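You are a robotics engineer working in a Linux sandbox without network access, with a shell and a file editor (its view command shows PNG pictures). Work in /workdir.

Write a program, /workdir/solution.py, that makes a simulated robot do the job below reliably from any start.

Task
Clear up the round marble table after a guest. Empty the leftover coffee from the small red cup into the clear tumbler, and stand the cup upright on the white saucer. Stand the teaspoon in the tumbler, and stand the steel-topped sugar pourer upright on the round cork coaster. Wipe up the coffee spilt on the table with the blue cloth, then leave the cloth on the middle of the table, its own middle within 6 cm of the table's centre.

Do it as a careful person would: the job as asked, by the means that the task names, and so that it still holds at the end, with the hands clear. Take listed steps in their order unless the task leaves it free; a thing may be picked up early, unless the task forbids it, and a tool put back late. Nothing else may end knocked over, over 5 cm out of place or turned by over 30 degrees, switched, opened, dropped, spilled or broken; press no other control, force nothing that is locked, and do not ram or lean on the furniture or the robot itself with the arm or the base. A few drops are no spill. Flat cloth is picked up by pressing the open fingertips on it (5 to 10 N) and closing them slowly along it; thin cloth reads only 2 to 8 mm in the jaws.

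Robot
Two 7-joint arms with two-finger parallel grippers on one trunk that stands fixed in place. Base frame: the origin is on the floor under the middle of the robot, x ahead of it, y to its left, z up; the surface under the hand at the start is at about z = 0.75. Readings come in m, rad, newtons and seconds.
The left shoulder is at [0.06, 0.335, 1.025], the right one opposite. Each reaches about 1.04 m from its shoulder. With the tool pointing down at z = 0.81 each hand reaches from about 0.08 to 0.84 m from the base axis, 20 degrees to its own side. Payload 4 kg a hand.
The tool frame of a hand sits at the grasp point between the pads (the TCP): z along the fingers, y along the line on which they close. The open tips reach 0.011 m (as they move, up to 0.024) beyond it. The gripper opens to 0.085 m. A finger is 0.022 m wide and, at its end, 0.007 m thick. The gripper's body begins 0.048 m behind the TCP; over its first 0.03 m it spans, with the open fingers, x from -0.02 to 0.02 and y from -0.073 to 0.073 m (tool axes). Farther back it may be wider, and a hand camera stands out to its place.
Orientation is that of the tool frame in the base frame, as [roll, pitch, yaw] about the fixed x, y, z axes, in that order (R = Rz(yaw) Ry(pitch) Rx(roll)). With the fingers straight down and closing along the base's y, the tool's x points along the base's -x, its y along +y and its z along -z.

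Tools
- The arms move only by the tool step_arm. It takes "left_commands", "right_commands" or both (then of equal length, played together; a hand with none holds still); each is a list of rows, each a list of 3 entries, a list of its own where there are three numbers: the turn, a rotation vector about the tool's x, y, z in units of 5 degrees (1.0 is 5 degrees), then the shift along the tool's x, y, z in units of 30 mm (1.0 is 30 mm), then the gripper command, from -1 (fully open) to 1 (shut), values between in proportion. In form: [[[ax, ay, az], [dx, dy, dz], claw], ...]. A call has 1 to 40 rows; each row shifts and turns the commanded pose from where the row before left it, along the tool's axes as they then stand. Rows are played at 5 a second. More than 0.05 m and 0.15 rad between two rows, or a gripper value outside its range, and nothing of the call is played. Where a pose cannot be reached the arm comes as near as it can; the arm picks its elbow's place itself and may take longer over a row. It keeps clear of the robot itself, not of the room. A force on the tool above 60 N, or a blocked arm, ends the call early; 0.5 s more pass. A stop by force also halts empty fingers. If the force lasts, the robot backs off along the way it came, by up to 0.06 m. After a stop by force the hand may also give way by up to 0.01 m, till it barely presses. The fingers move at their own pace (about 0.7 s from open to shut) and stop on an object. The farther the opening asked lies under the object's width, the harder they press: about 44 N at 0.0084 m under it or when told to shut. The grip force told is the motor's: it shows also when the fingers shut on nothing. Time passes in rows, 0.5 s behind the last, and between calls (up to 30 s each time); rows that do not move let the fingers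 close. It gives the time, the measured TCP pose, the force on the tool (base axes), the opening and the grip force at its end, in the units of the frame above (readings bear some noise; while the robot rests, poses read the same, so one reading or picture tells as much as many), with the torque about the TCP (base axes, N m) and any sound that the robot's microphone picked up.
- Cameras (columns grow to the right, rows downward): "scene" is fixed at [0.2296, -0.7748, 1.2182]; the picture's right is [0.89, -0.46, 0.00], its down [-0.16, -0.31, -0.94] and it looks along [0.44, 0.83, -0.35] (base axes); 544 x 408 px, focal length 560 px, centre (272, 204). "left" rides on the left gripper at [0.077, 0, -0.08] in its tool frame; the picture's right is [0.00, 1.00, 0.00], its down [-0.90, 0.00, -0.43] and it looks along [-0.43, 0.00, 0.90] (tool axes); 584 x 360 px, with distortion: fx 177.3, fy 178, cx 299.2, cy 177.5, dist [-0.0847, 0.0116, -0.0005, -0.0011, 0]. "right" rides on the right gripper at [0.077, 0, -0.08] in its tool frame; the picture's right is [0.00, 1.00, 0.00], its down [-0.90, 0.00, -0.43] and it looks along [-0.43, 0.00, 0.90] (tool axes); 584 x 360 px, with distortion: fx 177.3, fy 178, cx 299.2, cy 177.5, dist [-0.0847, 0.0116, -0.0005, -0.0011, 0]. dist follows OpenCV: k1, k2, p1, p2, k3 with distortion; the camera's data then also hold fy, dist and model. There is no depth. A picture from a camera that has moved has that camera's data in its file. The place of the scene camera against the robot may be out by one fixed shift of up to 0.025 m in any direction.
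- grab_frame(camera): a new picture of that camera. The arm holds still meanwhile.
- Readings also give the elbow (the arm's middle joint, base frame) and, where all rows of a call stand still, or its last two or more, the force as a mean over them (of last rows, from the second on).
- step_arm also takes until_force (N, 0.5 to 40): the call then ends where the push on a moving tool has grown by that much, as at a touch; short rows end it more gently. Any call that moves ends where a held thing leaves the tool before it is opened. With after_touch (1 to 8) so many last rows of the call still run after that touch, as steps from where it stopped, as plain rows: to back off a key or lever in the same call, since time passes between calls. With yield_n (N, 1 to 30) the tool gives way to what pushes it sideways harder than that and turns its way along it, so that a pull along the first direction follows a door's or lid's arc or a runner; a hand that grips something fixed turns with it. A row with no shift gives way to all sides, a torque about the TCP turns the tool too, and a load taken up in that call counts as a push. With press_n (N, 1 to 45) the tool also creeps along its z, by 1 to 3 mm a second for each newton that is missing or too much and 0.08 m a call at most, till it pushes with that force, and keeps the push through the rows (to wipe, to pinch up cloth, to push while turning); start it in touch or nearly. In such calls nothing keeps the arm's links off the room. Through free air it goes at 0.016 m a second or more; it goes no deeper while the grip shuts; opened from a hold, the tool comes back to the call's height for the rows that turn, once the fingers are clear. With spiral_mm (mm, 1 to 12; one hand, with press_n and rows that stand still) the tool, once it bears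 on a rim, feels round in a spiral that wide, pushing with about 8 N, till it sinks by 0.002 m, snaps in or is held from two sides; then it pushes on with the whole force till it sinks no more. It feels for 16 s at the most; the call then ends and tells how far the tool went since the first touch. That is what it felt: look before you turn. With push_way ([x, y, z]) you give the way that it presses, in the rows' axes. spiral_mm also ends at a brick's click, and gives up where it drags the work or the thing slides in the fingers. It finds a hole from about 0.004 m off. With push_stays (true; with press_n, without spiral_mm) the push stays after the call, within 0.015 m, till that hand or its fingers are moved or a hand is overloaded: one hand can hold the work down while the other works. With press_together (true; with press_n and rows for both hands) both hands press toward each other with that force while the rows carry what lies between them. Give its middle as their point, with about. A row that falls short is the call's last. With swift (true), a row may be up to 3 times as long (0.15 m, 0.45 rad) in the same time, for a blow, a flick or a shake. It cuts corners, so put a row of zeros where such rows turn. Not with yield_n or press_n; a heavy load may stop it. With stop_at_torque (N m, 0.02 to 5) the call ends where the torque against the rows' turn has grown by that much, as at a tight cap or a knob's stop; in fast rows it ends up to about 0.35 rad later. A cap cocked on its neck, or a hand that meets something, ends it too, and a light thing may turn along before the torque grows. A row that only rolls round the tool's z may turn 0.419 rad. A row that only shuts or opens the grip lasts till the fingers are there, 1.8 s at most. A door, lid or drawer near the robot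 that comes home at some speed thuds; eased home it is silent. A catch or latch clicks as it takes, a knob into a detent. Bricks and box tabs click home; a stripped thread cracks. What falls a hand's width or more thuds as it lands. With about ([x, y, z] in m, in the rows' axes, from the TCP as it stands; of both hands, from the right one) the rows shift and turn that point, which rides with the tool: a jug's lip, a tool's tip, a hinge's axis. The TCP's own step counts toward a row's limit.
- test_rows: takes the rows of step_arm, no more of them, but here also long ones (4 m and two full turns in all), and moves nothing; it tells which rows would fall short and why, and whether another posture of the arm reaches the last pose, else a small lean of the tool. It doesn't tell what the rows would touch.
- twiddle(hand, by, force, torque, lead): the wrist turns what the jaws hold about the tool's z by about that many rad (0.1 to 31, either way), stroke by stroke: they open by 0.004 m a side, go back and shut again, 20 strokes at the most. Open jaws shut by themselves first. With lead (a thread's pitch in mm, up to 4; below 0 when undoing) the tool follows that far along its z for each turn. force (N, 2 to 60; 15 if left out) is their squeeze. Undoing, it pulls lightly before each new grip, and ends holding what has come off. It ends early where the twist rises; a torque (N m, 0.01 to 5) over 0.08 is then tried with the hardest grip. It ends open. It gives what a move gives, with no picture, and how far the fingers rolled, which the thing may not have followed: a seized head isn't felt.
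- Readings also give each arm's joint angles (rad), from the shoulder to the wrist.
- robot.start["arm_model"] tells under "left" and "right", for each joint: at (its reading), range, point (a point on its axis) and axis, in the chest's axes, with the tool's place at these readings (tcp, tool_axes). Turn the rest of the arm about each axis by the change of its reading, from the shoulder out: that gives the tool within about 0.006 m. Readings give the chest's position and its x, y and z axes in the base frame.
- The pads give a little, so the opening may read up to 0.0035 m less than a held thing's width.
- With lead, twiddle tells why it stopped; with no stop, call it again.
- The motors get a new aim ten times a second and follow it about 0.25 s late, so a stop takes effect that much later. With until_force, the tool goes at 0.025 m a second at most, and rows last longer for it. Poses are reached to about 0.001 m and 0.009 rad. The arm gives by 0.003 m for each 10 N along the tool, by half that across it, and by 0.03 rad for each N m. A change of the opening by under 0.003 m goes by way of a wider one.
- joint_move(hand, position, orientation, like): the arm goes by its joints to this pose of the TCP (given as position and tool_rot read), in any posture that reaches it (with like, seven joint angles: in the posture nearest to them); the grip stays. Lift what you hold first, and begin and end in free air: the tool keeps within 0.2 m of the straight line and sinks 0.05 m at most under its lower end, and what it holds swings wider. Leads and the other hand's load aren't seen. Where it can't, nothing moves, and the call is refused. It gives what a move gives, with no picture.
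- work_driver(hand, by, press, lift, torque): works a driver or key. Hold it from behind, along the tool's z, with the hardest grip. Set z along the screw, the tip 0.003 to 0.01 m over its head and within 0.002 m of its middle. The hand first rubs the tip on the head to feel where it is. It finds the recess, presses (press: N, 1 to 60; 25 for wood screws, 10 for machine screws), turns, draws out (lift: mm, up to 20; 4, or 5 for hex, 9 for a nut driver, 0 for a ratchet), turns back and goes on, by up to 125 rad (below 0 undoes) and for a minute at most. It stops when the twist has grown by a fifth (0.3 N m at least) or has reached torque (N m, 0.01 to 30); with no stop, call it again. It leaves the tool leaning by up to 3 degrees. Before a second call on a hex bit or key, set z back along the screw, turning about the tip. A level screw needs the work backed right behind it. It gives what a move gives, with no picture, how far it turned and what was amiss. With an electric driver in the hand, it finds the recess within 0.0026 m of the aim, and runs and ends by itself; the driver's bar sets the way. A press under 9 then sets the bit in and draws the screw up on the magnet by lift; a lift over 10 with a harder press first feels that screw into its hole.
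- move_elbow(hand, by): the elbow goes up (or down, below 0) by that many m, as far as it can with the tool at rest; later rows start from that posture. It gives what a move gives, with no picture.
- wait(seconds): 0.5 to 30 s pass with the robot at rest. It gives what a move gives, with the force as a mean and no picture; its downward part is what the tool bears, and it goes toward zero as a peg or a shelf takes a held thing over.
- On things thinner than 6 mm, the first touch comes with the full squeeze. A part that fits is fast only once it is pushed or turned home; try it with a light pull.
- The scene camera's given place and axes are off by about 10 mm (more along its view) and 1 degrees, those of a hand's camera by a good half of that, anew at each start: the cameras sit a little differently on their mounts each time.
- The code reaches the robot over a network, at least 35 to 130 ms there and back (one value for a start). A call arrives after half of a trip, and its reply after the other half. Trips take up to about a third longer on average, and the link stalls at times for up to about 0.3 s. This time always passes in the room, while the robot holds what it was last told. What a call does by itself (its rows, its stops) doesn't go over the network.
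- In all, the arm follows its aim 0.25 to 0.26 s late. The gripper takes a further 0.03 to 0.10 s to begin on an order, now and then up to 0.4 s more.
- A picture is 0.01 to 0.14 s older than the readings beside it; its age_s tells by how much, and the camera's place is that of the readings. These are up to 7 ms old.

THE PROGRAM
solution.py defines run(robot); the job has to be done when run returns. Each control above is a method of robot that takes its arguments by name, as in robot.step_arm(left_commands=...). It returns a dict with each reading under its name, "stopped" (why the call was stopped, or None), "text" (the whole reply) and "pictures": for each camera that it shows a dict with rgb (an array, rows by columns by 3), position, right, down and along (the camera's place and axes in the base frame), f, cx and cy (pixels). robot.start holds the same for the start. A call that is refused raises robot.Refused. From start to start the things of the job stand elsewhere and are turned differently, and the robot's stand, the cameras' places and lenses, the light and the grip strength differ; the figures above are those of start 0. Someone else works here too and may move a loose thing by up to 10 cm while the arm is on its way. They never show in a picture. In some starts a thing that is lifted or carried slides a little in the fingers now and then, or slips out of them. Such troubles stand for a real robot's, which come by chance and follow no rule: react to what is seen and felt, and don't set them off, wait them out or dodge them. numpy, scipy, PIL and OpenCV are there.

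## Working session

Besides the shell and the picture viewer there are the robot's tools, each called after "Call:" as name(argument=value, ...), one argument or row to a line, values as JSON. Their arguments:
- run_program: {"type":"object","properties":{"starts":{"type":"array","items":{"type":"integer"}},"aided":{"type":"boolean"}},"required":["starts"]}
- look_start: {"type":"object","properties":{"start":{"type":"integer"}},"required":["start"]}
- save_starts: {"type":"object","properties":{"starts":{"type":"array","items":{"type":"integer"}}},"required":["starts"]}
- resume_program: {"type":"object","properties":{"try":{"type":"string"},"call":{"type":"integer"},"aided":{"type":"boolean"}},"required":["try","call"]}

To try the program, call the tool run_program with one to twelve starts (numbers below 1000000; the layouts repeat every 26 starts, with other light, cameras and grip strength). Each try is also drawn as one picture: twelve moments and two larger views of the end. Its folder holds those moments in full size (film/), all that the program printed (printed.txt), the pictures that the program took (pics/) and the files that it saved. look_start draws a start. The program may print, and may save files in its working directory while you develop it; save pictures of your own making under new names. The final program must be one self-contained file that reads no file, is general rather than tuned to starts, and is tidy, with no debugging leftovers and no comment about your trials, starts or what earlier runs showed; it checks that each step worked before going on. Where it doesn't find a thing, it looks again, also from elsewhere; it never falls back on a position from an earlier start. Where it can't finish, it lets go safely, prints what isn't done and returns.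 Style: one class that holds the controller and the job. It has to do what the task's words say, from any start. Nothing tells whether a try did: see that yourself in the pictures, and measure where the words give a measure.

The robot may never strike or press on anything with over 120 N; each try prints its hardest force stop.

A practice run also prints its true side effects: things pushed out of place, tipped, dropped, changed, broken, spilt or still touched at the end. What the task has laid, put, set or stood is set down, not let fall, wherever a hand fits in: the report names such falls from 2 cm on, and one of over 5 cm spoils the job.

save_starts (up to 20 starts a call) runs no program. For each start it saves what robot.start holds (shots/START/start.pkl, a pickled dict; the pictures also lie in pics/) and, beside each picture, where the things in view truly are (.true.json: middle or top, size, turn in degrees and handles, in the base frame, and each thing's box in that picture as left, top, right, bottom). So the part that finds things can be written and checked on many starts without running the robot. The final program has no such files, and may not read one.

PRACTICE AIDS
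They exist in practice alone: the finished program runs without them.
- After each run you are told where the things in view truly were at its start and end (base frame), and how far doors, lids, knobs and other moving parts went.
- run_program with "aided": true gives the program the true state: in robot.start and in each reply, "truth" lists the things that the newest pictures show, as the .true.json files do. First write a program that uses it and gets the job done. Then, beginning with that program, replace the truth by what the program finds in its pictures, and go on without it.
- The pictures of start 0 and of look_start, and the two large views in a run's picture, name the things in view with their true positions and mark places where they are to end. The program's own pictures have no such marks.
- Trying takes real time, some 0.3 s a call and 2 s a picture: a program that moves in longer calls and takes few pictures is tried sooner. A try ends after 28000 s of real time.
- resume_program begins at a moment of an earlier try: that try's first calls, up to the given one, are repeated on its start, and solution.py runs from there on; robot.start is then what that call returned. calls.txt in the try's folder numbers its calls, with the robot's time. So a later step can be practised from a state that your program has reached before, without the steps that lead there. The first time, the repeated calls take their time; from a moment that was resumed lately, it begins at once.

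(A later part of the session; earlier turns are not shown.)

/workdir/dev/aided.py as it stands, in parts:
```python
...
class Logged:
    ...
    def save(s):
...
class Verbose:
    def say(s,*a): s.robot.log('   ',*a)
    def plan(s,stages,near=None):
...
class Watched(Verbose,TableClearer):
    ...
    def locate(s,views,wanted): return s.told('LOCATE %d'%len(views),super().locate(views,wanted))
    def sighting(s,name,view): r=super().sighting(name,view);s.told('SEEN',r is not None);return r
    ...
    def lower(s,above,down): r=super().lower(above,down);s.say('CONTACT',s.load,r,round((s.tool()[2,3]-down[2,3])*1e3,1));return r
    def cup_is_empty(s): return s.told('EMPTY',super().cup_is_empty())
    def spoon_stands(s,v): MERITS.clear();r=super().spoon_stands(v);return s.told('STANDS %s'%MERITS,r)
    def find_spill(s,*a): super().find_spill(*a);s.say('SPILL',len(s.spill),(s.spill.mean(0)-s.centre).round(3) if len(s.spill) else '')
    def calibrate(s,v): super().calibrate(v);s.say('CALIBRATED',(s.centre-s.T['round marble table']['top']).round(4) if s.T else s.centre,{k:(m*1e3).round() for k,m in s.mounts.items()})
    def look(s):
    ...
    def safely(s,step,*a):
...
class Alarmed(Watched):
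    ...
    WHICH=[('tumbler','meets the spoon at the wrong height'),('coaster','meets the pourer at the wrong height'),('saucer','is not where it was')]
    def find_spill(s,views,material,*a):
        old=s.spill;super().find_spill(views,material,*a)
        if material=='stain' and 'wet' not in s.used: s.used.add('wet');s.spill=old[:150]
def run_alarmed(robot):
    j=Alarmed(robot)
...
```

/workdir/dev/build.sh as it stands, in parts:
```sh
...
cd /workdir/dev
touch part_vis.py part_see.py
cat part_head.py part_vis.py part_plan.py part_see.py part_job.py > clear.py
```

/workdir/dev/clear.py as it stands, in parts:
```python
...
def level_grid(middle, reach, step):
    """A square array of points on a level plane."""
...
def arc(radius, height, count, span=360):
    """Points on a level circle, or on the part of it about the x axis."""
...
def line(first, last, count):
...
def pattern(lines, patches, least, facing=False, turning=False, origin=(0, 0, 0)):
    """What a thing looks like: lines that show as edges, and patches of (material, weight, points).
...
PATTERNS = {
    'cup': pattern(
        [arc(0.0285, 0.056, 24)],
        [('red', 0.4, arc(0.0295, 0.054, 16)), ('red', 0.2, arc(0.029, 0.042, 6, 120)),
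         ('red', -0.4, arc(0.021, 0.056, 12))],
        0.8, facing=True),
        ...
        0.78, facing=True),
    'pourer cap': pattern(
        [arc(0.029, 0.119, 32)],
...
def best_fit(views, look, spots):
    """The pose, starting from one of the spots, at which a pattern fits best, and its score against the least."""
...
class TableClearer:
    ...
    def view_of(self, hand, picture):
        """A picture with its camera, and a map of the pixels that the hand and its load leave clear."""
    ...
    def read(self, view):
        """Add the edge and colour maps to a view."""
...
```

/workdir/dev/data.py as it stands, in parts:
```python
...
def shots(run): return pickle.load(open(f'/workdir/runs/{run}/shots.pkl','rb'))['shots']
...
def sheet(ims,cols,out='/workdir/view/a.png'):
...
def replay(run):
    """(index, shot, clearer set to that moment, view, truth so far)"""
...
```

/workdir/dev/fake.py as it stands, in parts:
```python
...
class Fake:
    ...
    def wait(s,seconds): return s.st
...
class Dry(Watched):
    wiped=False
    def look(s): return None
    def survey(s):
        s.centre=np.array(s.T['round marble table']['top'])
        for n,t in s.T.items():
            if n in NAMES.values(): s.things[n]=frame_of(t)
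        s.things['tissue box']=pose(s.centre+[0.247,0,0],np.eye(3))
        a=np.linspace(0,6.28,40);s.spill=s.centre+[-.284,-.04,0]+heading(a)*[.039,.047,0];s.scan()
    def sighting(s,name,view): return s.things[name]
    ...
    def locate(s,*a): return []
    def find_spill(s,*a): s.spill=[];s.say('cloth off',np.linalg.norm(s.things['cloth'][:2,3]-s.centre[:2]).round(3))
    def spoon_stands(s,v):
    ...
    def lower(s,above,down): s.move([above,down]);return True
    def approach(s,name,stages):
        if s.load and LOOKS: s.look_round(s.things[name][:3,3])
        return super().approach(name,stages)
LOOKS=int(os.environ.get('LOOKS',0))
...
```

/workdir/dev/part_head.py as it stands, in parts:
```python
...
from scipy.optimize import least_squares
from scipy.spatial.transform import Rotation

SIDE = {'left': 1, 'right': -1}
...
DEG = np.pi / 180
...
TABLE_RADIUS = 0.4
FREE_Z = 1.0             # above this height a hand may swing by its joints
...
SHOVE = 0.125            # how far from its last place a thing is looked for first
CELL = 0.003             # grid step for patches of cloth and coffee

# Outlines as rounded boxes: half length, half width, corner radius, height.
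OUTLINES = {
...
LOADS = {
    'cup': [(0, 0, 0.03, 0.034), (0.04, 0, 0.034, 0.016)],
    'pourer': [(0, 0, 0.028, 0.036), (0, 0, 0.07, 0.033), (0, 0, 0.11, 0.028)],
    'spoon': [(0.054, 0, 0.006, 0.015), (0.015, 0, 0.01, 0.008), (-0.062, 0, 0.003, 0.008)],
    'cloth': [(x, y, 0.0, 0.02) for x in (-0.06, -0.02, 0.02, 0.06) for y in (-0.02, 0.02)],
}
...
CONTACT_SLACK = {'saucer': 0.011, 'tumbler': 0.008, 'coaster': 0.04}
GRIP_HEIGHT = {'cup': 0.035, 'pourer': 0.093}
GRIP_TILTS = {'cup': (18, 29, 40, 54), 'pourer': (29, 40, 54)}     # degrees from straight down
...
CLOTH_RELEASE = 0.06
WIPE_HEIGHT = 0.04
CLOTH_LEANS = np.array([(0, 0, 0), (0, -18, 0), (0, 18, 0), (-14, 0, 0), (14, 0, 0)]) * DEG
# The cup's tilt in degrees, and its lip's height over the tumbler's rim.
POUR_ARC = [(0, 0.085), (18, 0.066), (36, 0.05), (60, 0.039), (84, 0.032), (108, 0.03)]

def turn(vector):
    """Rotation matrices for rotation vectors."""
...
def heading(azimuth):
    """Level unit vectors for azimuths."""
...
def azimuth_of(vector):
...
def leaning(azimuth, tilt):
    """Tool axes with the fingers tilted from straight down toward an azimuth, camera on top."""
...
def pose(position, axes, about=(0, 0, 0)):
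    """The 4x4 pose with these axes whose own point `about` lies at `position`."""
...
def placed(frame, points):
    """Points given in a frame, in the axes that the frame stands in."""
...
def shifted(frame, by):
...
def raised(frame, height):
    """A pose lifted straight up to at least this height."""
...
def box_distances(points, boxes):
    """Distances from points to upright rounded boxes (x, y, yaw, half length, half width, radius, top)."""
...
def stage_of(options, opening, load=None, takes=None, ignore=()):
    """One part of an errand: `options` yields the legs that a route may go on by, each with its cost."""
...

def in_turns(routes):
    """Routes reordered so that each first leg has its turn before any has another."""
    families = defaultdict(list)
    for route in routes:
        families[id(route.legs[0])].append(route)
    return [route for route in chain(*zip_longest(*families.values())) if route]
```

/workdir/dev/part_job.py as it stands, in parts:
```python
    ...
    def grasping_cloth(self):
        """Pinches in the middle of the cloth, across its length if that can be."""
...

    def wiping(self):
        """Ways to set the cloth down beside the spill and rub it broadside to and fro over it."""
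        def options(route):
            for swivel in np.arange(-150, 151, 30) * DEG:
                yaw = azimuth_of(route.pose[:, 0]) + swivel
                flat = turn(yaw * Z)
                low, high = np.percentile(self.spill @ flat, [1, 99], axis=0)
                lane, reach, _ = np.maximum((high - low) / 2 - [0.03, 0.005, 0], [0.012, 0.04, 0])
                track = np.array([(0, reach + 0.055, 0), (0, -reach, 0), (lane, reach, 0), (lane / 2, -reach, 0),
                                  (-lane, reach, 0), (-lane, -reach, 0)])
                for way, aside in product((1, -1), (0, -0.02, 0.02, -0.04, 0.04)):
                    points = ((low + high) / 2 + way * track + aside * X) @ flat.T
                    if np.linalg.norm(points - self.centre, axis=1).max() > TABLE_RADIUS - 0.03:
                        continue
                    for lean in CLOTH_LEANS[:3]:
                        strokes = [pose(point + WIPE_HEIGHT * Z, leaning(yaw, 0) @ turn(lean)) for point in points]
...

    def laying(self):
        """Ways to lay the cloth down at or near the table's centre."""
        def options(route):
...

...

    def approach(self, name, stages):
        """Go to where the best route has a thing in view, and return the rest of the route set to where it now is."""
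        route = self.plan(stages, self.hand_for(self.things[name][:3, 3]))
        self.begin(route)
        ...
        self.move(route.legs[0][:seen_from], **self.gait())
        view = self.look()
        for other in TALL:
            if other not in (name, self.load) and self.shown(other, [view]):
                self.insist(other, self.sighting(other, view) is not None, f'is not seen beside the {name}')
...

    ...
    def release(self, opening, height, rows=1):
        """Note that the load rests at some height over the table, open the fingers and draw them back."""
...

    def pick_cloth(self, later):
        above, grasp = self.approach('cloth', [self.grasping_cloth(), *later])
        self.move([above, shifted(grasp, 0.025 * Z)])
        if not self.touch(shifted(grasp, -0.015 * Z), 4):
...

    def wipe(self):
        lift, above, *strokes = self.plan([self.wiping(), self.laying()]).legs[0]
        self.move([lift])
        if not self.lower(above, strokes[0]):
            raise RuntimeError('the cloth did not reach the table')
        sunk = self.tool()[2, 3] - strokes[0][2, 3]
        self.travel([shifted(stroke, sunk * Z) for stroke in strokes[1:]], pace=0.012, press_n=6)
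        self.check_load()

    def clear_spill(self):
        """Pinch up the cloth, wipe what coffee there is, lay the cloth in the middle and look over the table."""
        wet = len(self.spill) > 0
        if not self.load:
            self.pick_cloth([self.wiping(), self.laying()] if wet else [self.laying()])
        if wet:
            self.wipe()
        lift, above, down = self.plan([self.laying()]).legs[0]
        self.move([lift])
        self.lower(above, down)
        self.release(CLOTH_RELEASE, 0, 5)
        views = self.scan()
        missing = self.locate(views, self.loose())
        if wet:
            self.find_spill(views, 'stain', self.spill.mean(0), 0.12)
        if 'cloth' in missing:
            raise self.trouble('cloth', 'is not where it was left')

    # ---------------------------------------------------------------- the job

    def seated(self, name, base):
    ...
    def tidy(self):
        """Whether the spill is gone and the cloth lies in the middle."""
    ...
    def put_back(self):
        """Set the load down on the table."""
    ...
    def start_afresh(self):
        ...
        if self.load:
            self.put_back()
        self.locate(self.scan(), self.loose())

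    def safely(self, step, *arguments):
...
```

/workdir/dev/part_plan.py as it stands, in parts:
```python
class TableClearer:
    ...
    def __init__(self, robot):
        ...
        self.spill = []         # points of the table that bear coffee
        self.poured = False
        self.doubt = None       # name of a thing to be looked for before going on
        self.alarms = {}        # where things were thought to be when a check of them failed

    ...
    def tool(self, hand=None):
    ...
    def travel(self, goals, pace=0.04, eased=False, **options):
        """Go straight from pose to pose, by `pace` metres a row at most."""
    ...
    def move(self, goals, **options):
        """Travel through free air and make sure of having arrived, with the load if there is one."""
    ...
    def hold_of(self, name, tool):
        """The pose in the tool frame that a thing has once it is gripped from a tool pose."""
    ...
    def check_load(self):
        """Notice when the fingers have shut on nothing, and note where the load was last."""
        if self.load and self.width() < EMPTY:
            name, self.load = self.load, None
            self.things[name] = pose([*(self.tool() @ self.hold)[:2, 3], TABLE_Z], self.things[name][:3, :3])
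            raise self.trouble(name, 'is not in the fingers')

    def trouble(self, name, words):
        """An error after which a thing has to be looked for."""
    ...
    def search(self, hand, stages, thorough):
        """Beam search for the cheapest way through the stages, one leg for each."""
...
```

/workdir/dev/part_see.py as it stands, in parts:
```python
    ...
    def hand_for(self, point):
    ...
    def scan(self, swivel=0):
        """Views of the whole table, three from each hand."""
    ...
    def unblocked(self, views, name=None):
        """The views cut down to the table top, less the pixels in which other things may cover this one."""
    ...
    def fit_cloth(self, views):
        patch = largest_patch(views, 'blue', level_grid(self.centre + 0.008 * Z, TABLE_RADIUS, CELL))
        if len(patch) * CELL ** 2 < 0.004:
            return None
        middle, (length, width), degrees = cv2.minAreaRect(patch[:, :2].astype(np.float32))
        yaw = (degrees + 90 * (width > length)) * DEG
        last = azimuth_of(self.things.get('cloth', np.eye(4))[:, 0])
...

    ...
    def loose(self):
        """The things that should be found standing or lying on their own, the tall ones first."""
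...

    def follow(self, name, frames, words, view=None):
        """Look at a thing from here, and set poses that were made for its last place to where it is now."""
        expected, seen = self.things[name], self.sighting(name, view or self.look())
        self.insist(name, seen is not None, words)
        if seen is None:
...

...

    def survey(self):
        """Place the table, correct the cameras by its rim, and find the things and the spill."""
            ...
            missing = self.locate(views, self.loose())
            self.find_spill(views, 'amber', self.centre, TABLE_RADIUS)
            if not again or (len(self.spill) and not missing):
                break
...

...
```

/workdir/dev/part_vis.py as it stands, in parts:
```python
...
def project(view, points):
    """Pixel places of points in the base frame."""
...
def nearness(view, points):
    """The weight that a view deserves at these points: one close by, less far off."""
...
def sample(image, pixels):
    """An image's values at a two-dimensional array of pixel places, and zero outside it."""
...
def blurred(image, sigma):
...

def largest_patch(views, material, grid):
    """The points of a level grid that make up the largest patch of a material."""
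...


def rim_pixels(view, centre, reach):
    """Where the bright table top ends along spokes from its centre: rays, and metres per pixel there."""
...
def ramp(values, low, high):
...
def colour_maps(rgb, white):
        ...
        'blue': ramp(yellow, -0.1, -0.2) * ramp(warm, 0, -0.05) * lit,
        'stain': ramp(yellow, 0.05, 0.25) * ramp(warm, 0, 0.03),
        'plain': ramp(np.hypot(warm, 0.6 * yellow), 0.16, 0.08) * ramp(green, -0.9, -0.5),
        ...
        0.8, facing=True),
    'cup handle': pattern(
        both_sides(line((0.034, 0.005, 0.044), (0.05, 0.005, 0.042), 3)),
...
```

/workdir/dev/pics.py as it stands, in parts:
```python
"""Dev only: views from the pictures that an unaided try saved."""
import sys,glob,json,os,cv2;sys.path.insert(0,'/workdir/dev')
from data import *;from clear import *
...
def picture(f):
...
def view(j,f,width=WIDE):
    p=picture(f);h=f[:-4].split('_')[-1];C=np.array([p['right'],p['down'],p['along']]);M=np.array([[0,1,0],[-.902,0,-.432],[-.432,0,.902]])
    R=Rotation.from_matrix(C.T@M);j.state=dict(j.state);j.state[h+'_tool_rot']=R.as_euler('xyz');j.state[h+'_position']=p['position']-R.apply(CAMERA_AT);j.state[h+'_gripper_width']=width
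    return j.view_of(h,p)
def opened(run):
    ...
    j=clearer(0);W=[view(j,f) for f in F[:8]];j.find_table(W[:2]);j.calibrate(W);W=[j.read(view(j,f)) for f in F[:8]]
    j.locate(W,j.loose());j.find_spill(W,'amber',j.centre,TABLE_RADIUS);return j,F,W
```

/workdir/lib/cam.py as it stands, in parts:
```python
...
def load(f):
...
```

```bash
cd /workdir && cat > /tmp/h.py <<'EOF'
import sys;sys.path.insert(0,'/workdir/dev')
from pics import *
def gauge(j,view,look,tool=None):
    to=np.linalg.inv((j.tool() if tool is None else tool)@j.hold)
    own=Record(**{**vars(view),'position':placed(to,view.position),'axes':view.axes@to[:3,:3].T,'clear':np.ones_like(view.clear)})
    spots=level_grid(np.zeros(3),.036,.002).reshape(-1,3)@j.hold[[0,2,1],:3]
    f,m=best_fit([own],PATTERNS[look],spots);return f[:3,3],m
for run in sys.argv[1:]:
    if run=='15':
        j,F,W=opened('027_start15');j.hand='right'
        v=j.read(view(j,[f for f in F if '050_' in f][0]));j.things['cup']=best_fit([v],PATTERNS['cup'],j.spots('cup',.08))[0];j.hold=j.hold_of('cup',j.tool())
        for n in('054','057','063','065','072','080'):
            v=j.read(view(j,[f for f in F if n+'_' in f][0],.06));s,m=gauge(j,v,'cup');print(n,(s*1e3).round(),round(m,2))
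        continue
    o={'cup':[],'pourer':[]}
    for i,x,j,V,T in replay(run):
        if j.load in o:
            v=V()
            for look in(['cup'] if j.load=='cup' else ['pourer cap']):
                s,m=gauge(j,v,look);o[j.load].append('%d,%d,%d/%.1f'%(*(s*1e3).round(),m))
    print(run,' '.join(o['cup']),'|',' '.join(o['pourer']))
EOF
export OMP_NUM_THREADS=1; (python /tmp/h.py 15 017_start38 026_start52 026_start58 018_start27 018_start28 018_start31 018_start33 > /tmp/o1.txt 2>&1 &); python /tmp/h.py 014_start26 014_start29 014_start30 014_start35 012_start1 012_start2 012_start5 012_start7 017_start37 017_start62 2>&1 | tail -12; sleep 20; cat /tmp/o1.txt
```

```text
014_start26 -2,2,4/1.6 -2,2,4/1.6 -2,3,5/1.6 -4,3,7/1.6 | 1,-1,-3/1.3
014_start29 0,3,4/1.6 1,3,2/1.5 1,3,4/1.6 1,3,4/1.5 | 1,1,2/1.5
014_start30 1,0,4/1.5 2,-1,6/1.5 1,0,4/1.6 1,-1,4/1.5 | 0,-1,2/1.4
014_start35 3,-2,3/1.6 3,-2,4/1.5 2,-2,4/1.5 5,-2,3/1.5 | 2,2,0/1.3
012_start1 2,2,4/1.6 2,3,4/1.6 1,3,8/1.5 | -1,0,0/1.5
012_start2 2,1,5/1.6 2,1,5/1.5 2,1,3/1.5 | -4,1,-1/1.3
012_start5 0,1,4/1.6 -2,2,4/1.6 -3,3,5/1.5 | 2,1,0/1.4
012_start7 -1,1,0/1.4 1,3,3/1.5 -1,3,4/1.4 | 0,0,-3/1.4
017_start37 -1,0,3/1.5 0,1,4/1.5 -1,0,3/1.5 0,-1,4/1.4 -1,-1,4/1.5 0,-1,4/1.5 0,-1,4/1.5 -1,-1,4/1.4 | -1,-1,-2/1.3 1,-1,2/1.4 0,-1,0/1.4 0,-1,0/1.4 -1,-1,-1/1.3
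017_start62 -3,-1,4/1.6 -2,-2,3/1.6 -3,-1,4/1.6 -2,-1,4/1.6 -2,-1,4/1.6 -2,0,4/1.6 -2,-1,4/1.6 -2,-1,4/1.6 | 1,-1,0/1.5 1,-1,0/1.5 1,-2,1/1.3 1,0,0/1.4 1,-1,0/1.5
054 [ -0.   3. -26.] 1.49
057 [ -0.   3. -26.] 1.53
063 [  0.   3. -27.] 1.55
065 [  1.   3. -26.] 1.52
072 [  0.   2. -24.] 1.49
080 [  0.   2. -24.] 1.51
017_start38 -2,0,4/1.5 -2,0,6/1.5 -1,0,4/1.5 -2,1,7/1.4 -2,1,7/1.4 -3,1,9/1.5 -4,1,9/1.4 -4,1,8/1.4 | -1,1,1/1.5 1,1,-4/1.4 1,-1,-3/1.3 0,-1,-3/1.3 1,-1,-14/1.4
026_start52 -3,0,5/1.6 -2,0,5/1.7 -2,0,6/1.7 -3,1,5/1.7 | 2,-2,4/1.2
026_start58 2,1,4/1.5 1,3,6/1.6 3,2,4/1.5 3,1,3/1.5 | 3,-1,2/1.1
018_start27 -1,-1,10/1.6 0,-1,8/1.5 0,-1,10/1.6 1,-1,9/1.5 | -2,1,0/1.4
018_start28 -2,3,4/1.7 -2,3,4/1.6 -1,3,4/1.6 -2,2,4/1.6 | 0,-1,3/1.4
018_start31 1,-1,6/1.7 1,-1,4/1.6 1,-1,6/1.6 2,1,5/1.5 | -2,0,-3/1.4
018_start33 0,1,4/1.6 0,1,3/1.6 0,2,4/1.6 -1,2,5/1.6 | 0,-1,-3/1.3
```

```bash
cd /workdir && cat > /tmp/h2.py <<'EOF'
import sys;sys.path.insert(0,'/workdir/dev')
from pics import *
import pickle
if not os.path.exists('/tmp/held.pkl'):
    D=[]
    def own(j,view):
        to=np.linalg.inv(j.tool()@j.hold)
        return Record(position=placed(to,view.position),axes=view.axes@to[:3,:3].T,clear=np.ones_like(view.clear),edges=view.edges,maps={k:view.maps[k] for k in('red','plain')},picture={k:v for k,v in view.picture.items() if k!='rgb'}),j.hold
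    for run in '026_start52 026_start58 018_start27 018_start28 018_start31 018_start33 014_start26 014_start29 014_start30 014_start35 012_start1 012_start2 012_start5 012_start7'.split():
        k=0
        for i,x,j,V,T in replay(run):
            if j.load=='cup' and k<2:
                k+=1;t=T['cup'];f=j.tool()@j.hold;D.append((run,*own(j,V()),np.array(t['centre'])-placed(f,np.array((.012,0,.028)))))
    j,F,W=opened('027_start15');j.hand='right'
    v=j.read(view(j,[f for f in F if '050_' in f][0]));j.things['cup']=best_fit([v],PATTERNS['cup'],j.spots('cup',.08))[0];j.hold=j.hold_of('cup',j.tool())
    for n in('054','057'):
        v=j.read(view(j,[f for f in F if n+'_' in f][0],.06));D.append(('15',*own(j,v),np.zeros(3)))
    pickle.dump(D,open('/tmp/held.pkl','wb'))
D=pickle.load(open('/tmp/held.pkl','rb'))
print('true dz',[int(round(d[3][2]*1e3)) for d in D])
for name,P in {'a':pattern([arc(.0305,.056,24)],[('red',.4,arc(.0305,.055,16)),('red',-.4,arc(.025,.056,12))],.8),
 'b':pattern([arc(.0295,.056,24)],[('red',.4,arc(.0305,.055,16)),('red',-.4,arc(.026,.056,12)),('red',-.2,arc(.035,.056,12))],.8),
 'c':pattern([arc(.0295,.056,24),arc(.031,.056,24)],[('red',.5,arc(.0302,.056,24)),('red',-.5,arc(.027,.056,24))],.8)}.items():
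    R=[]
    for run,v,hold,e in D:
        f,m=best_fit([v],P,level_grid(np.zeros(3),.04,.002).reshape(-1,3)@hold[[0,2,1],:3]);R.append([*f[:3,3]*1e3,m])
    R=np.array(R);print(name,R[:,2].round().astype(int).tolist(),'level max',np.linalg.norm(R[:,:2],axis=1).max().round(1),'merit',R[:,3].min().round(2))
EOF
OMP_NUM_THREADS=1 python /tmp/h2.py
```

```text
true dz [0, -3, 0, 0, 6, 4, 0, -2, 0, -1, 0, -3, 0, -2, 1, -1, -1, 2, -1, 0, -1, -1, 0, 0, 0, 0, 0, 0, 0, 0]
a [1, 0, 0, 0, 6, 4, 0, 0, 2, 0, 0, -1, 0, 1, -1, -1, 0, 0, -1, 0, -1, 0, 0, 0, 0, 0, -6, -7, -31, -31] level max 4.0 merit 1.36
b [3, 2, 1, 1, 6, 4, 0, 0, 2, 1, 2, 0, 1, 1, 0, -1, 0, 2, 0, 1, 0, 0, 0, 0, 1, 1, -4, -3, -30, -31] level max 3.8 merit 1.38
c [2, 1, -1, 0, 6, 4, 0, 0, 0, 0, 0, -1, 0, 0, -3, -1, 0, 2, -1, 0, 0, 0, 0, 0, 0, 0, -6, -6, -31, -33] level max 3.6 merit 1.38
```

```bash
cd /workdir/dev && mkdir -p ../keep/parts_v1 && cp part_*.py ../keep/parts_v1/ && python - <<'EOF'
def sub(p,pairs):
    s=open(p).read()
    for a,b in pairs:
        assert s.count(a)==1,(p,a,s.count(a))
        s=s.replace(a,b)
    open(p,'w').write(s)
def between(p,a,b):
    s=open(p).read();return s[s.index(a):s.index(b)]
sub('part_head.py',[
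("from scipy.spatial.transform import Rotation\n","from scipy.spatial import cKDTree\nfrom scipy.spatial.transform import Rotation\n"),
("""CELL = 0.003             # grid step for patches of cloth and coffee
""","""CELL = 0.003             # grid step for patches of cloth and coffee
FEW_DROPS = 25           # a patch of coffee with fewer grid points than this is no spill
"""),
("""GRIP_HEIGHT = {""","""TOPS = {'cup': 'cup rim', 'pourer': 'pourer cap'}     # what the hand camera sees of a load
GRIP_HEIGHT = {"""),
("""CLOTH_LEANS =""","""WIPE_REACH = np.array([0.034, 0.012, 0.01])     # how far the cloth wipes beyond its track
# Tracks of the cloth about the middle of a rub: a long one and a short one for tight places.
RUBS = np.array([[(0, 100, 0), (0, -45, 0), (15, 45, 0), (7, -45, 0), (-15, 45, 0), (-15, -45, 0)],
                 [(0, 20, 0), (0, -20, 0), (6, 20, 0), (6, -20, 0), (-6, 20, 0), (-6, -20, 0)]]) / 1000
CLOTH_LEANS ="""),
("POUR_ARC = [(0, 0.085), (18, 0.066), (36, 0.05), (60, 0.039),","POUR_ARC = [(0, 0.096), (18, 0.084), (36, 0.065), (60, 0.04),"),
("""def in_turns(routes):""","""def rubbed(points, track, axes):
    \"\"\"Which points the cloth wipes on a track, held square to these level axes.\"\"\"
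    local, limits = points @ axes, track[1:] @ axes
    return ((local > limits.min(0) - WIPE_REACH) & (local < limits.max(0) + WIPE_REACH)).all(1)


def in_turns(routes):"""),
])
sub('part_vis.py',[
(between('part_vis.py','def largest_patch','def rim_pixels'),'''def patch_sizes(views, material, grid):
    """For each point of a level grid, how many points the patch of a material has that it lies in."""
    total, count = 0, 0
    for view in views:
        pixels = project(view, grid)
        weights = sample(view.clear, pixels) * nearness(view, grid)
        total, count = total + weights * sample(view.maps[material], pixels), count + weights
    found = blurred(total / np.maximum(count, 0.3), 0.8) > 0.45
    count, labels = cv2.connectedComponents(cv2.dilate(np.uint8(found), np.ones((7, 7))))
    return found * np.bincount(labels[found], minlength=count)[labels]


'''),
("""        'stain': ramp(""","""        'coffee': ramp(yellow, 0.25, 0.4) * ramp(warm, 0.04, 0.1),
        'stain': ramp("""),
("""    'cup handle': pattern(""","""    'cup rim': pattern(
        [arc(0.0305, 0.056, 24)],
        [('red', 0.4, arc(0.0305, 0.055, 16)), ('red', -0.4, arc(0.025, 0.056, 12))],
        0.8),
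    'cup handle': pattern("""),
])
sub('part_plan.py',[
("""        self.poured = False
""","""        self.poured = False
        self.splashed = False   # whether the cup has slipped since the last look over the table
"""),
("""            name, self.load = self.load, None
""","""            name, self.load = self.load, None
            self.splashed |= name == 'cup'
"""),
])
sub('part_see.py',[
("""        patch = largest_patch(views, 'blue', level_grid(self.centre + 0.008 * Z, TABLE_RADIUS, CELL))
        if len(patch) * CELL ** 2 < 0.004:
            return None
        middle, (length, width), degrees = cv2.minAreaRect(patch[:, :2].astype(np.float32))
""","""        grid = level_grid(self.centre + 0.008 * Z, TABLE_RADIUS, CELL)
        sizes = patch_sizes(views, 'blue', grid)
        if sizes.max() * CELL ** 2 < 0.004:
            return None
        middle, (length, width), degrees = cv2.minAreaRect(grid[sizes == sizes.max(), :2].astype(np.float32))
"""),
("""    def follow(self, name, frames, words, view=None):
        \"\"\"Look at a thing from here, and set poses that were made for its last place to where it is now.\"\"\"
        expected, seen = self.things[name], self.sighting(name, view or self.look())
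""","""    def follow_load(self, frames, view):
        \"\"\"See whether the load has slid in the fingers, and set tool poses so that it still goes the same way.\"\"\"
        if self.load not in TOPS:
            return frames
        to_load = np.linalg.inv(self.tool() @ self.hold)
        close = Record(**{**vars(view), 'position': placed(to_load, view.position),
                          'axes': view.axes @ to_load[:3, :3].T, 'clear': np.ones_like(view.clear)})
        between_pads = level_grid(np.zeros(3), 0.04, 0.002).reshape(-1, 3) @ self.hold[[0, 2, 1], :3]
        slide, merit = best_fit([close], PATTERNS[TOPS[self.load]], between_pads)
        if merit < 1.15 or np.linalg.norm(slide[:3, 3]) < 0.009:
            return frames
        print(f'The {self.load} has slid {1000 * np.linalg.norm(slide[:3, 3]):.0f} mm in the fingers.')
        before, self.hold = self.hold, self.hold @ slide
        return [frame @ before @ np.linalg.inv(self.hold) for frame in frames]

    def follow(self, name, frames, words, view=None):
        \"\"\"Look at a thing from here, and set poses that were made for its last place to where it is now.\"\"\"
        view = view or self.look()
        frames = self.follow_load(frames, view)
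        expected, seen = self.things[name], self.sighting(name, view)
"""),
(between('part_see.py','    def find_spill','    def survey'),'''    def find_spill(self, views):
        """Note sizeable patches of coffee anywhere, and faint remains about where some was before."""
        views, grid = self.unblocked(views), level_grid(self.centre, TABLE_RADIUS, CELL)
        wet = patch_sizes(views, 'coffee', grid) > 5 * FEW_DROPS
        if len(self.spill):
            near = cKDTree(self.spill).query(grid, distance_upper_bound=0.06)[0] < np.inf
            stained = near & (patch_sizes(views, 'stain', grid) > 0)
            wet |= stained & (stained.sum() > FEW_DROPS)
        self.spill = grid[wet]

    def look_over(self):
        """Look over the whole table for the things and for coffee; return the things not found."""
        views = self.scan()
        missing = self.locate(views, self.loose())
        self.find_spill(views)
        self.splashed = False
        return missing

'''),
("""            self.find_spill(views, 'amber', self.centre, TABLE_RADIUS)
""","""            self.find_spill(views)
"""),
("""        view = self.look()
        floor = placed(""","""        view = self.look()
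        self.follow_load([], view)
        floor = placed("""),
])
sub('part_job.py',[
(between('part_job.py','    def wiping','    def laying'),'''    def wiping(self, wet):
        """Ways to set the cloth down and rub it broadside to and fro over much of the coffee."""
        middles = np.unique(((wet - wet.mean(0)) / 0.02).round(), axis=0) * 0.02 + wet.mean(0)
        cloth = np.array(LOADS['cloth'])
        boxes = self.boxes(name for name in self.things if name != 'cloth')
        rubs = []
        for yaw, shape, middle in product(np.arange(0, 360, 30) * DEG, [*RUBS, -RUBS[0]], middles):
            axes = turn(yaw * Z)
            track = middle + shape @ axes.T
            room = (box_distances(track[:, None] + cloth[:, :3] @ axes.T, boxes) - cloth[:, 3:]).min(initial=1)
            if room > 0.003 and np.linalg.norm(track - self.centre, axis=1).max() < TABLE_RADIUS - 0.03:
                rubs.append((rubbed(wet, track, axes).sum(), yaw, track))
        rubs = sorted((rub for rub in rubs if rub[0] > FEW_DROPS / 2), key=lambda rub: -rub[0])

        def options(route):
            for (count, yaw, track), lean in product(rubs[:800 if self.load else 110], CLOTH_LEANS[:3]):
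                strokes = [pose(point + WIPE_HEIGHT * Z, leaning(yaw, 0) @ turn(lean)) for point in track]
                cost = 20 * (1 - count / rubs[0][0]) + 6 * np.linalg.norm(lean)
                yield [raised(route.pose, FREE_Z), raised(strokes[0], FREE_Z), *strokes], cost
        return stage_of(options, 0.012, load='cloth')

'''),
(between('part_job.py','    def wipe(self)','    # ---------------------------------------------------------------- the job'),'''    def wipe(self):
        """Rub over the coffee part by part, as far as this hand can get at it."""
        wet = self.spill
        while len(wet) > FEW_DROPS and (route := self.search(self.hand, [self.wiping(wet)], False)):
            lift, above, *strokes = route.legs[0]
            self.move([lift])
            if not self.lower(above, strokes[0]):
                raise RuntimeError('the cloth did not reach the table')
            sunk = self.tool()[2, 3] - strokes[0][2, 3]
            self.travel([shifted(stroke, sunk * Z) for stroke in strokes[1:]], pace=0.012, press_n=6)
            self.check_load()
            track = np.array(strokes)[:, :3, 3] - WIPE_HEIGHT * Z
            wet = wet[~rubbed(wet, track, turn(azimuth_of(above[:, 0]) * Z))]

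    def clear_spill(self):
        """Pinch up the cloth, wipe what coffee there is, lay the cloth in the middle and look over the table."""
        if not self.load:
            if self.splashed:
                self.look_over()
            self.pick_cloth()
        self.wipe()
        lift, above, down = self.plan([self.laying()]).legs[0]
        self.move([lift])
        self.lower(above, down)
        self.release(CLOTH_RELEASE, 0, 5)
        if 'cloth' in self.look_over():
            raise self.trouble('cloth', 'is not where it was left')

'''),
("""    def pick_cloth(self, later):
        above, grasp = self.approach('cloth', [self.grasping_cloth(), *later])
""","""    def pick_cloth(self):
        \"\"\"Pinch up the cloth, with the hand on the side where most of the work lies.\"\"\"
        later, toward = [self.laying()], 0
        if len(self.spill):
            later, toward = [self.wiping(self.spill), *later], self.spill.mean(0) - self.centre
        above, grasp = self.approach('cloth', [self.grasping_cloth(), *later], toward)
"""),
("""    def approach(self, name, stages):
""","""    def approach(self, name, stages, toward=0):
"""),
("self.plan(stages, self.hand_for(self.things[name][:3, 3]))","self.plan(stages, self.hand_for(self.things[name][:3, 3] + toward))"),
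("""            self.put_back()
        self.locate(self.scan(), self.loose())
""","""            self.put_back()
        self.look_over()
"""),
])
s=open('aided.py').read()
s=s.replace("""    def find_spill(s,views,material,*a):
        old=s.spill;super().find_spill(views,material,*a)
        if material=='stain' and 'wet' not in s.used: s.used.add('wet');s.spill=old[:150]
""","""    def find_spill(s,views):
        old=s.spill;super().find_spill(views)
        if len(old) and not len(s.spill) and 'wet' not in s.used: s.used.add('wet');s.spill=old[:150]
""")
s=s.replace("""    def cup_is_empty(s): return s.told""","""    def search(s,hand,stages,thorough):
        t=time.process_time();r=super().search(hand,stages,thorough)
        if len(stages)==1 and 'wiping' in stages[0].options.__qualname__: s.say('RUB',r and ('%.1f'%r.cost,r.legs[0][3][:2,3].round(3),round(azimuth_of(r.legs[0][3][:,0])/DEG)),'cpu %.1f'%(time.process_time()-t))
        return r
    def cup_is_empty(s): return s.told""")
s+='''def resumed(robot,run,cls=Watched):
    """Dev only: go on from the end of a splash run."""
    st=pickle.load(open(f'/workdir/runs/{run}/state.pkl','rb'));robot.start.update(robot.wait(seconds=.5))
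    robot.start['arm_model']=pickle.load(open('/workdir/shots/0/start.pkl','rb'))['arm_model']
    j=cls(robot);vars(j).update(st);return j
'''
open('aided.py','w').write(s)
s=open('fake.py').read()
s=s.replace("""    def find_spill(s,*a): s.spill=[];s.say(""","""    def follow_load(s,frames,view): return frames
    def find_spill(s,*a): s.spill=[] if s.wiped else s.spill;s.say(""").replace("    def look(s): return None\n","    def look(s): return 1\n    def wipe(s): super().wipe();s.wiped=True\n")
s=s.replace("a=np.linspace(0,6.28,40);s.spill=s.centre+[-.284,-.04,0]+heading(a)*[.039,.047,0]","g=level_grid(np.zeros(3),.06,CELL);s.spill=s.centre+[-.284,-.04,0]+g[np.hypot(g[...,0]/.044,g[...,1]/.052)<1]")
s=s.replace("def approach(s,name,stages):","def approach(s,name,*a):").replace("super().approach(name,stages)","super().approach(name,*a)")
open('fake.py','w').write(s)
s=open('pics.py').read().replace("j.find_spill(W,'amber',j.centre,TABLE_RADIUS)","j.find_spill(W)");open('pics.py','w').write(s)
EOF
cd /workdir; bash dev/build.sh; cd dev; export OMP_NUM_THREADS=1; (timeout 560 python fake.py 0 2 > /tmp/o1.txt 2>&1 &) ; timeout 560 python fake.py 0 9 2>&1 | cut -c1-170; sleep 8; grep -A20 "grasping_cloth" /tmp/o1.txt | cut -c1-170
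```

```text
The table is cleared.
== start 9 time 175.0
          room {} margin {}
          room {} margin {}
          room {} margin {}
          room {} margin {}
          room {} margin {}
          room {} margin {}
    plan ['grasping_round', 'tipping', 'righting', 'seating', 'leaving'] right cost 9.23 direct cpu 3.7 [(79, 29), (-60, 82), (79, 29), (39, 29), (39, 29)]
          room {'tumbler': 10} margin {}
    plan ['tipping', 'righting', 'seating', 'leaving'] right cost 4.40 direct cpu 0.5 [(-60, 82), (79, 29), (39, 29), (39, 29)]
          room {'tumbler': 19} margin {}
    plan ['seating', 'leaving'] right cost 0.82 direct cpu 0.1 [(39, 29), (39, 29)]
          room {} margin {}
    plan ['grasping_spoon', 'dipping', 'leaving'] right cost 2.14 direct cpu 1.7 [(81, 0), (-60, 73), (-60, 73)]
          room {} margin {}
    plan ['dipping', 'leaving'] right cost 2.30 direct cpu 0.1 [(-60, 73), (-60, 73)]
          room {'table': 19} margin {}
    plan ['grasping_round', 'seating', 'leaving'] left cost 1.98 entry cpu 3.2 [(-24, 40), (-4, 40), (-4, 40)]
          room {} margin {}
    plan ['seating', 'leaving'] left cost 0.72 direct cpu 0.1 [(-4, 40), (-4, 40)]
          room {} margin {}
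    plan ['grasping_cloth', 'wiping', 'laying'] left cost 2.56 direct cpu 6.9 [(-42, 0), (-30, 0), (-60, 14)]
          room {} margin {}
    RUB ('0.7', array([ 0.397, -0.029]), -30) cpu 4.2
    plan ['laying'] left cost 1.48 direct cpu 1.6 [(-60, 14)]
          room {} margin {}
          room {} margin {}
          room {} margin {}
          room {} margin {}
          room {} margin {}
          room {} margin {}
          room {} margin {}
    cloth off 0.015
    plan ['grasping_cloth', 'wiping', 'laying'] left cost 11.13 direct cpu 6.3 [(-42, 0), (180, 0), (-30, 0)]
          room {} margin {}
    RUB ('2.9', array([0.369, 0.015]), 180) cpu 2.6
    plan ['laying'] left cost 7.87 direct cpu 2.0 [(-30, 0)]
          room {'saucer': 8, 'pourer': 23, 'coaster': 22} margin {}
          room {} margin {}
          room {} margin {}
          room {} margin {}
          room {} margin {4: 0.3}
          room {} margin {}
          room {} margin {}
    cloth off 0.034
```

```bash
cd /workdir && cat > /tmp/c.py <<'EOF'
import sys;sys.path.insert(0,'/workdir/dev')
from pics import *
for run in sys.argv[1:]:
    n=len(shots(run));W=[];S=[]
    for i,x,j,V,T in replay(run):
        if i<6: S.append(x)
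        if i==6: mounts=x['mounts'];th=dict(j.things);cen=j.centre
        if i>=n-6: W.append(V())
    j.load=None;j.locate(W,[]);last=dict(j.things)
    A=[]
    for x in S: j.state=x['state'];A.append(j.read(j.view_of(x['camera'],x['pic'])))
    j.things=th;j.spill=[];j.find_spill(A);a=len(j.spill);ext=np.ptp(j.spill,axis=0)[:2];j.things=last;j.find_spill(W);print(run,a,ext,len(j.spill),flush=True)
EOF
export OMP_NUM_THREADS=1; (python /tmp/c.py 026_start52 026_start58 026_start60 018_start27 018_start28 018_start31 018_start33 > /tmp/o1.txt 2>&1 &); python /tmp/c.py 014_start26 014_start29 014_start30 014_start35 012_start1 012_start2 012_start5 012_start7 2>&1 | tail -12; sleep 5; cat /tmp/o1.txt
cat > solution.py <<'EOF'
import sys;sys.path.insert(0,'/workdir/dev')
from aided import *
def run(robot):
    j=resumed(robot,'031_start30')
    try:
        j.splashed=True
        for _ in range(3):
            j.safely(j.clear_spill)
            if j.tidy(): break
    finally: j.robot.save()
EOF
```

```text
014_start26 760 [0.09  0.105] 0
014_start29 776 [0.09  0.105] 0
014_start30 774 [0.087 0.105] 0
014_start35 766 [0.09  0.102] 0
012_start1 758 [0.087 0.105] 0
012_start2 735 [0.087 0.105] 0
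012_start5 759 [0.087 0.105] 0
012_start7 747 [0.087 0.105] 0
026_start52 764 [0.087 0.105] 0
026_start58 762 [0.087 0.102] 0
026_start60 749 [0.087 0.102] 0
018_start27 744 [0.087 0.105] 0
018_start28 758 [0.087 0.105] 0
018_start31 772 [0.09  0.105] 0
018_start33 760 [0.09  0.102] 0
```

Call:
resume_program(
  try="031_start30",
  call=43,
  aided=true,
)

```text
start 30: the program ran to its end; ended at 357 s after 92 calls; force stops 0; side effects: espresso cup tipped; espresso cup was dropped, not set down; something was spilt; picture: runs/036_start30/film.png
truly, at the start (base frame, m): espresso cup middle [0.56, -0.219, 0.778], turned 151.0 degrees; tumbler middle [0.525, 0.02, 0.796], turned 153.0 degrees; saucer middle [0.736, -0.184, 0.76], turned -169.0 degrees; teaspoon middle [0.384, -0.136, 0.757], turned -163.0 degrees; sugar pourer middle [0.61, 0.323, 0.817], turned -61.0 degrees; coaster middle [0.688, 0.148, 0.753], turned 74.0 degrees; microfibre cloth middle [0.426, 0.197, 0.757]; round marble table top [0.603, 0.05, 0.75], turned -90.0 degrees
truly, at the end (base frame, m): espresso cup middle [0.56, -0.17, 0.772], turned 119.0 degrees; tumbler middle [0.525, 0.02, 0.796], turned 153.0 degrees; saucer middle [0.736, -0.184, 0.76], turned -169.0 degrees; teaspoon middle [0.384, -0.136, 0.757], turned -163.0 degrees; sugar pourer middle [0.61, 0.323, 0.817], turned -61.0 degrees; coaster middle [0.688, 0.148, 0.753], turned 74.0 degrees; microfibre cloth middle [0.636, 0.063, 0.773]; round marble table top [0.603, 0.05, 0.75], turned -90.0 degrees
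Trouble: the cup is not seen beside the cloth.
```

```bash
cd /workdir/runs/036_start30 && grep -E "RUB|TROUBLE|LOCATE|SPILL|CONTACT|espresso|'cup'|grasping|laying" log.txt | grep -v viewing | cut -c1-210 | head -50; grep "press_n': 6" log.txt | cut -c1-200
```

```text
3 picture left look<look<look_at<scan [('cup', [0.56, -0.17, 0.772], 119.0, 67), ('tumbler', [0.525, 0.02, 0.796], 153.0, 0), ('saucer', [0.736, -0.184, 0.76], -169.0, 0), ('teaspoon', [0.384, -0.136, 0.757], -
    LOCATE 6 ['cup'] | tis [0.845 0.047] 2.11 | tum -0,-2 1.33 | cup NONE 0.55 | cup NONE 0.55 | pou 1,-2 1.34 | clo 5,-5  | coa -1,-2 1.8 | sau 4,-2 1.39 | spo -1,-3 y1 1.34
    SPILL 3061 [-0.004 -0.101  0.   ]
    plan ['grasping_cloth', 'wiping', 'laying'] left cost 9.35 entry cpu 7.2 [(-43, 0), (0, 0), (-30, 18)]
    RUB ('1.0', array([ 0.319, -0.038]), 0) cpu 3.5
    CONTACT cloth True -0.4
    RUB None cpu 0.0
    plan ['laying'] left cost 7.02 direct cpu 1.7 [(-30, 18)]
    CONTACT cloth True 0.9
    LOCATE 6 ['cup'] | tis [0.846 0.049] 2.12 | tum -0,-2 1.33 | cup NONE 0.55 | cup NONE 0.55 | pou 1,-2 1.34 | clo 9,-0  | coa 1,1 1.81 | sau 4,-2 1.38 | spo -2,-3 y1 1.36
    SPILL 2137 [ 0.093 -0.142  0.   ]
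    plan ['grasping_cloth', 'wiping', 'laying'] right cost 28.84 direct cpu 3.2 [(-29, 18), (30, 0), (-30, 18)]
    TROUBLE RuntimeError('the cup is not seen beside the cloth')
    plan ['grasping_cloth', 'wiping', 'laying'] right cost 28.55 direct cpu 3.3 [(-29, 18), (30, 0), (-30, 18)]
    RUB ('9.2', array([ 0.666, -0.092]), 30) cpu 0.1
    CONTACT cloth True -4.8
    RUB None cpu 0.0
    plan ['laying'] right cost 11.84 direct cpu 1.8 [(-30, 18)]
          room {'tumbler': 15, 'cup': 22, 'coaster': 23, 'saucer': 5} margin {}
    CONTACT cloth True -6.3
    LOCATE 6 ['cup'] | tis [0.845 0.047] 2.11 | tum -0,-2 1.34 | cup NONE 0.55 | cup NONE 0.55 | pou 1,-1 1.34 | clo 9,3  | coa -1,-0 1.81 | sau 4,-2 1.4 | spo -2,-3 y1 1.34
    SPILL 1879 [ 0.133 -0.082  0.   ]
30 step_arm left 40 play<wipe<clear_spill {'press_n': 6} t 205.3 p [0.3047, 0.019, 0.7848] F [-0.2, 3.4, 6.0] w 0.0102 31.2 q [ 0.81  0.62 -0.12  2.01  0.14  0.52 -1.04]  
31 step_arm left 5 play<wipe<clear_spill {'press_n': 6} t 206.9 p [0.3043, -0.0371, 0.785] F [-0.7, 2.2, 5.9] w 0.0102 30.5 q [ 0.9   0.68 -0.12  1.86  0.12  0.61 -1.1 ]  
67 step_arm right 20 play<wipe<clear_spill {'press_n': 6} t 301.4 p [0.6608, -0.0933, 0.781] F [-1.1, 1.9, 6.1] w 0.0143 27.8 q [ 0.39  1.05  0.04  0.99 -0.05  1.1   0.18]  
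```

View /workdir/runs/036_start30/film.png

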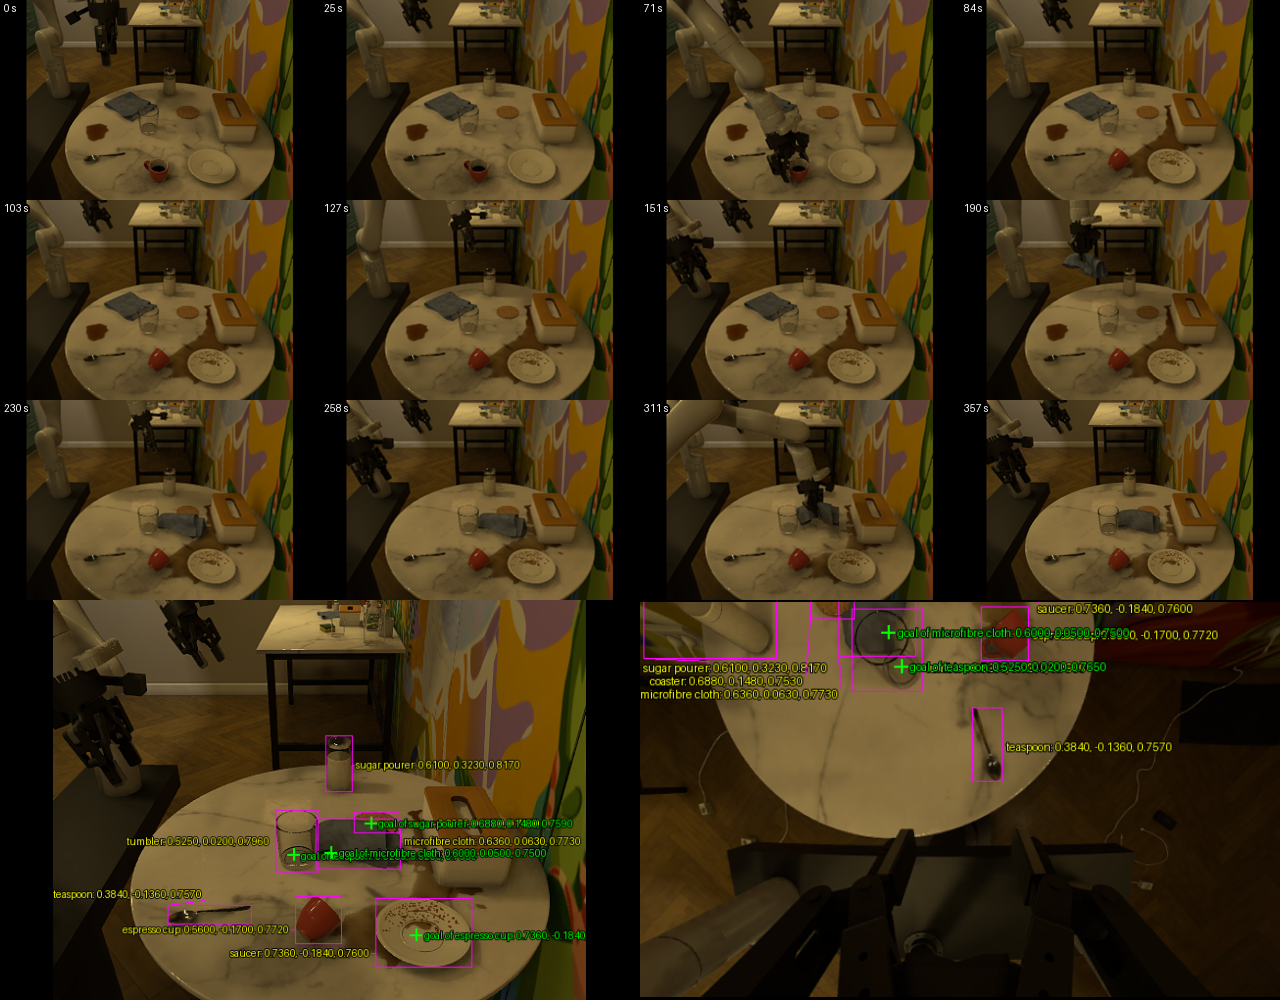

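```bash
cd /workdir && cat > /tmp/m.py <<'EOF'
import sys;sys.path.insert(0,'/workdir/dev')
from pics import *
run=sys.argv[1];groups=[];last=None
for i,x,j,V,T in replay(run):
    if 'scan' in x['who']:
        if not groups or len(groups[-1][0])==6: groups.append([[],None])
        groups[-1][0].append(V());groups[-1][1]=dict(j.things)
ims=[]
for W,th in groups:
    j.things=th;j.load=None;j.locate(W,['cloth']);g=level_grid(j.centre+[.05,-.16,0],.22,.001);tot=cnt=0
    for v in j.unblocked(W):
        px=project(v,g);w=sample(v.clear,px)*nearness(v,g)**2;c=sample(v.rgb,px);c=c/np.percentile(v.rgb.reshape(-1,3),90,axis=0)*210;tot=tot+c*w[...,None];cnt=cnt+w
    im=(tot/np.maximum(cnt,1e-6)[...,None]).clip(0,255).astype(np.uint8).copy()
    for l in open(f'/workdir/runs/{run}/log.txt'):
        if 'RUB (' in l:
            p=np.array(eval(l.split('array(')[1].split(')')[0]));a=float(l.split('), ')[1].split(')')[0])*DEG;q=(p-g[0,0,:2])/.001;d=heading(a)[:2]*30
            cv2.line(im,(int(q[1]-d[1]),int(q[0]-d[0])),(int(q[1]+d[1]),int(q[0]+d[0])),(0,255,0),1)
    ims.append(im[::-1,::-1])
sheet(ims,3)
EOF
OMP_NUM_THREADS=1 python /tmp/m.py 036_start30
```

```text
(no output)
```

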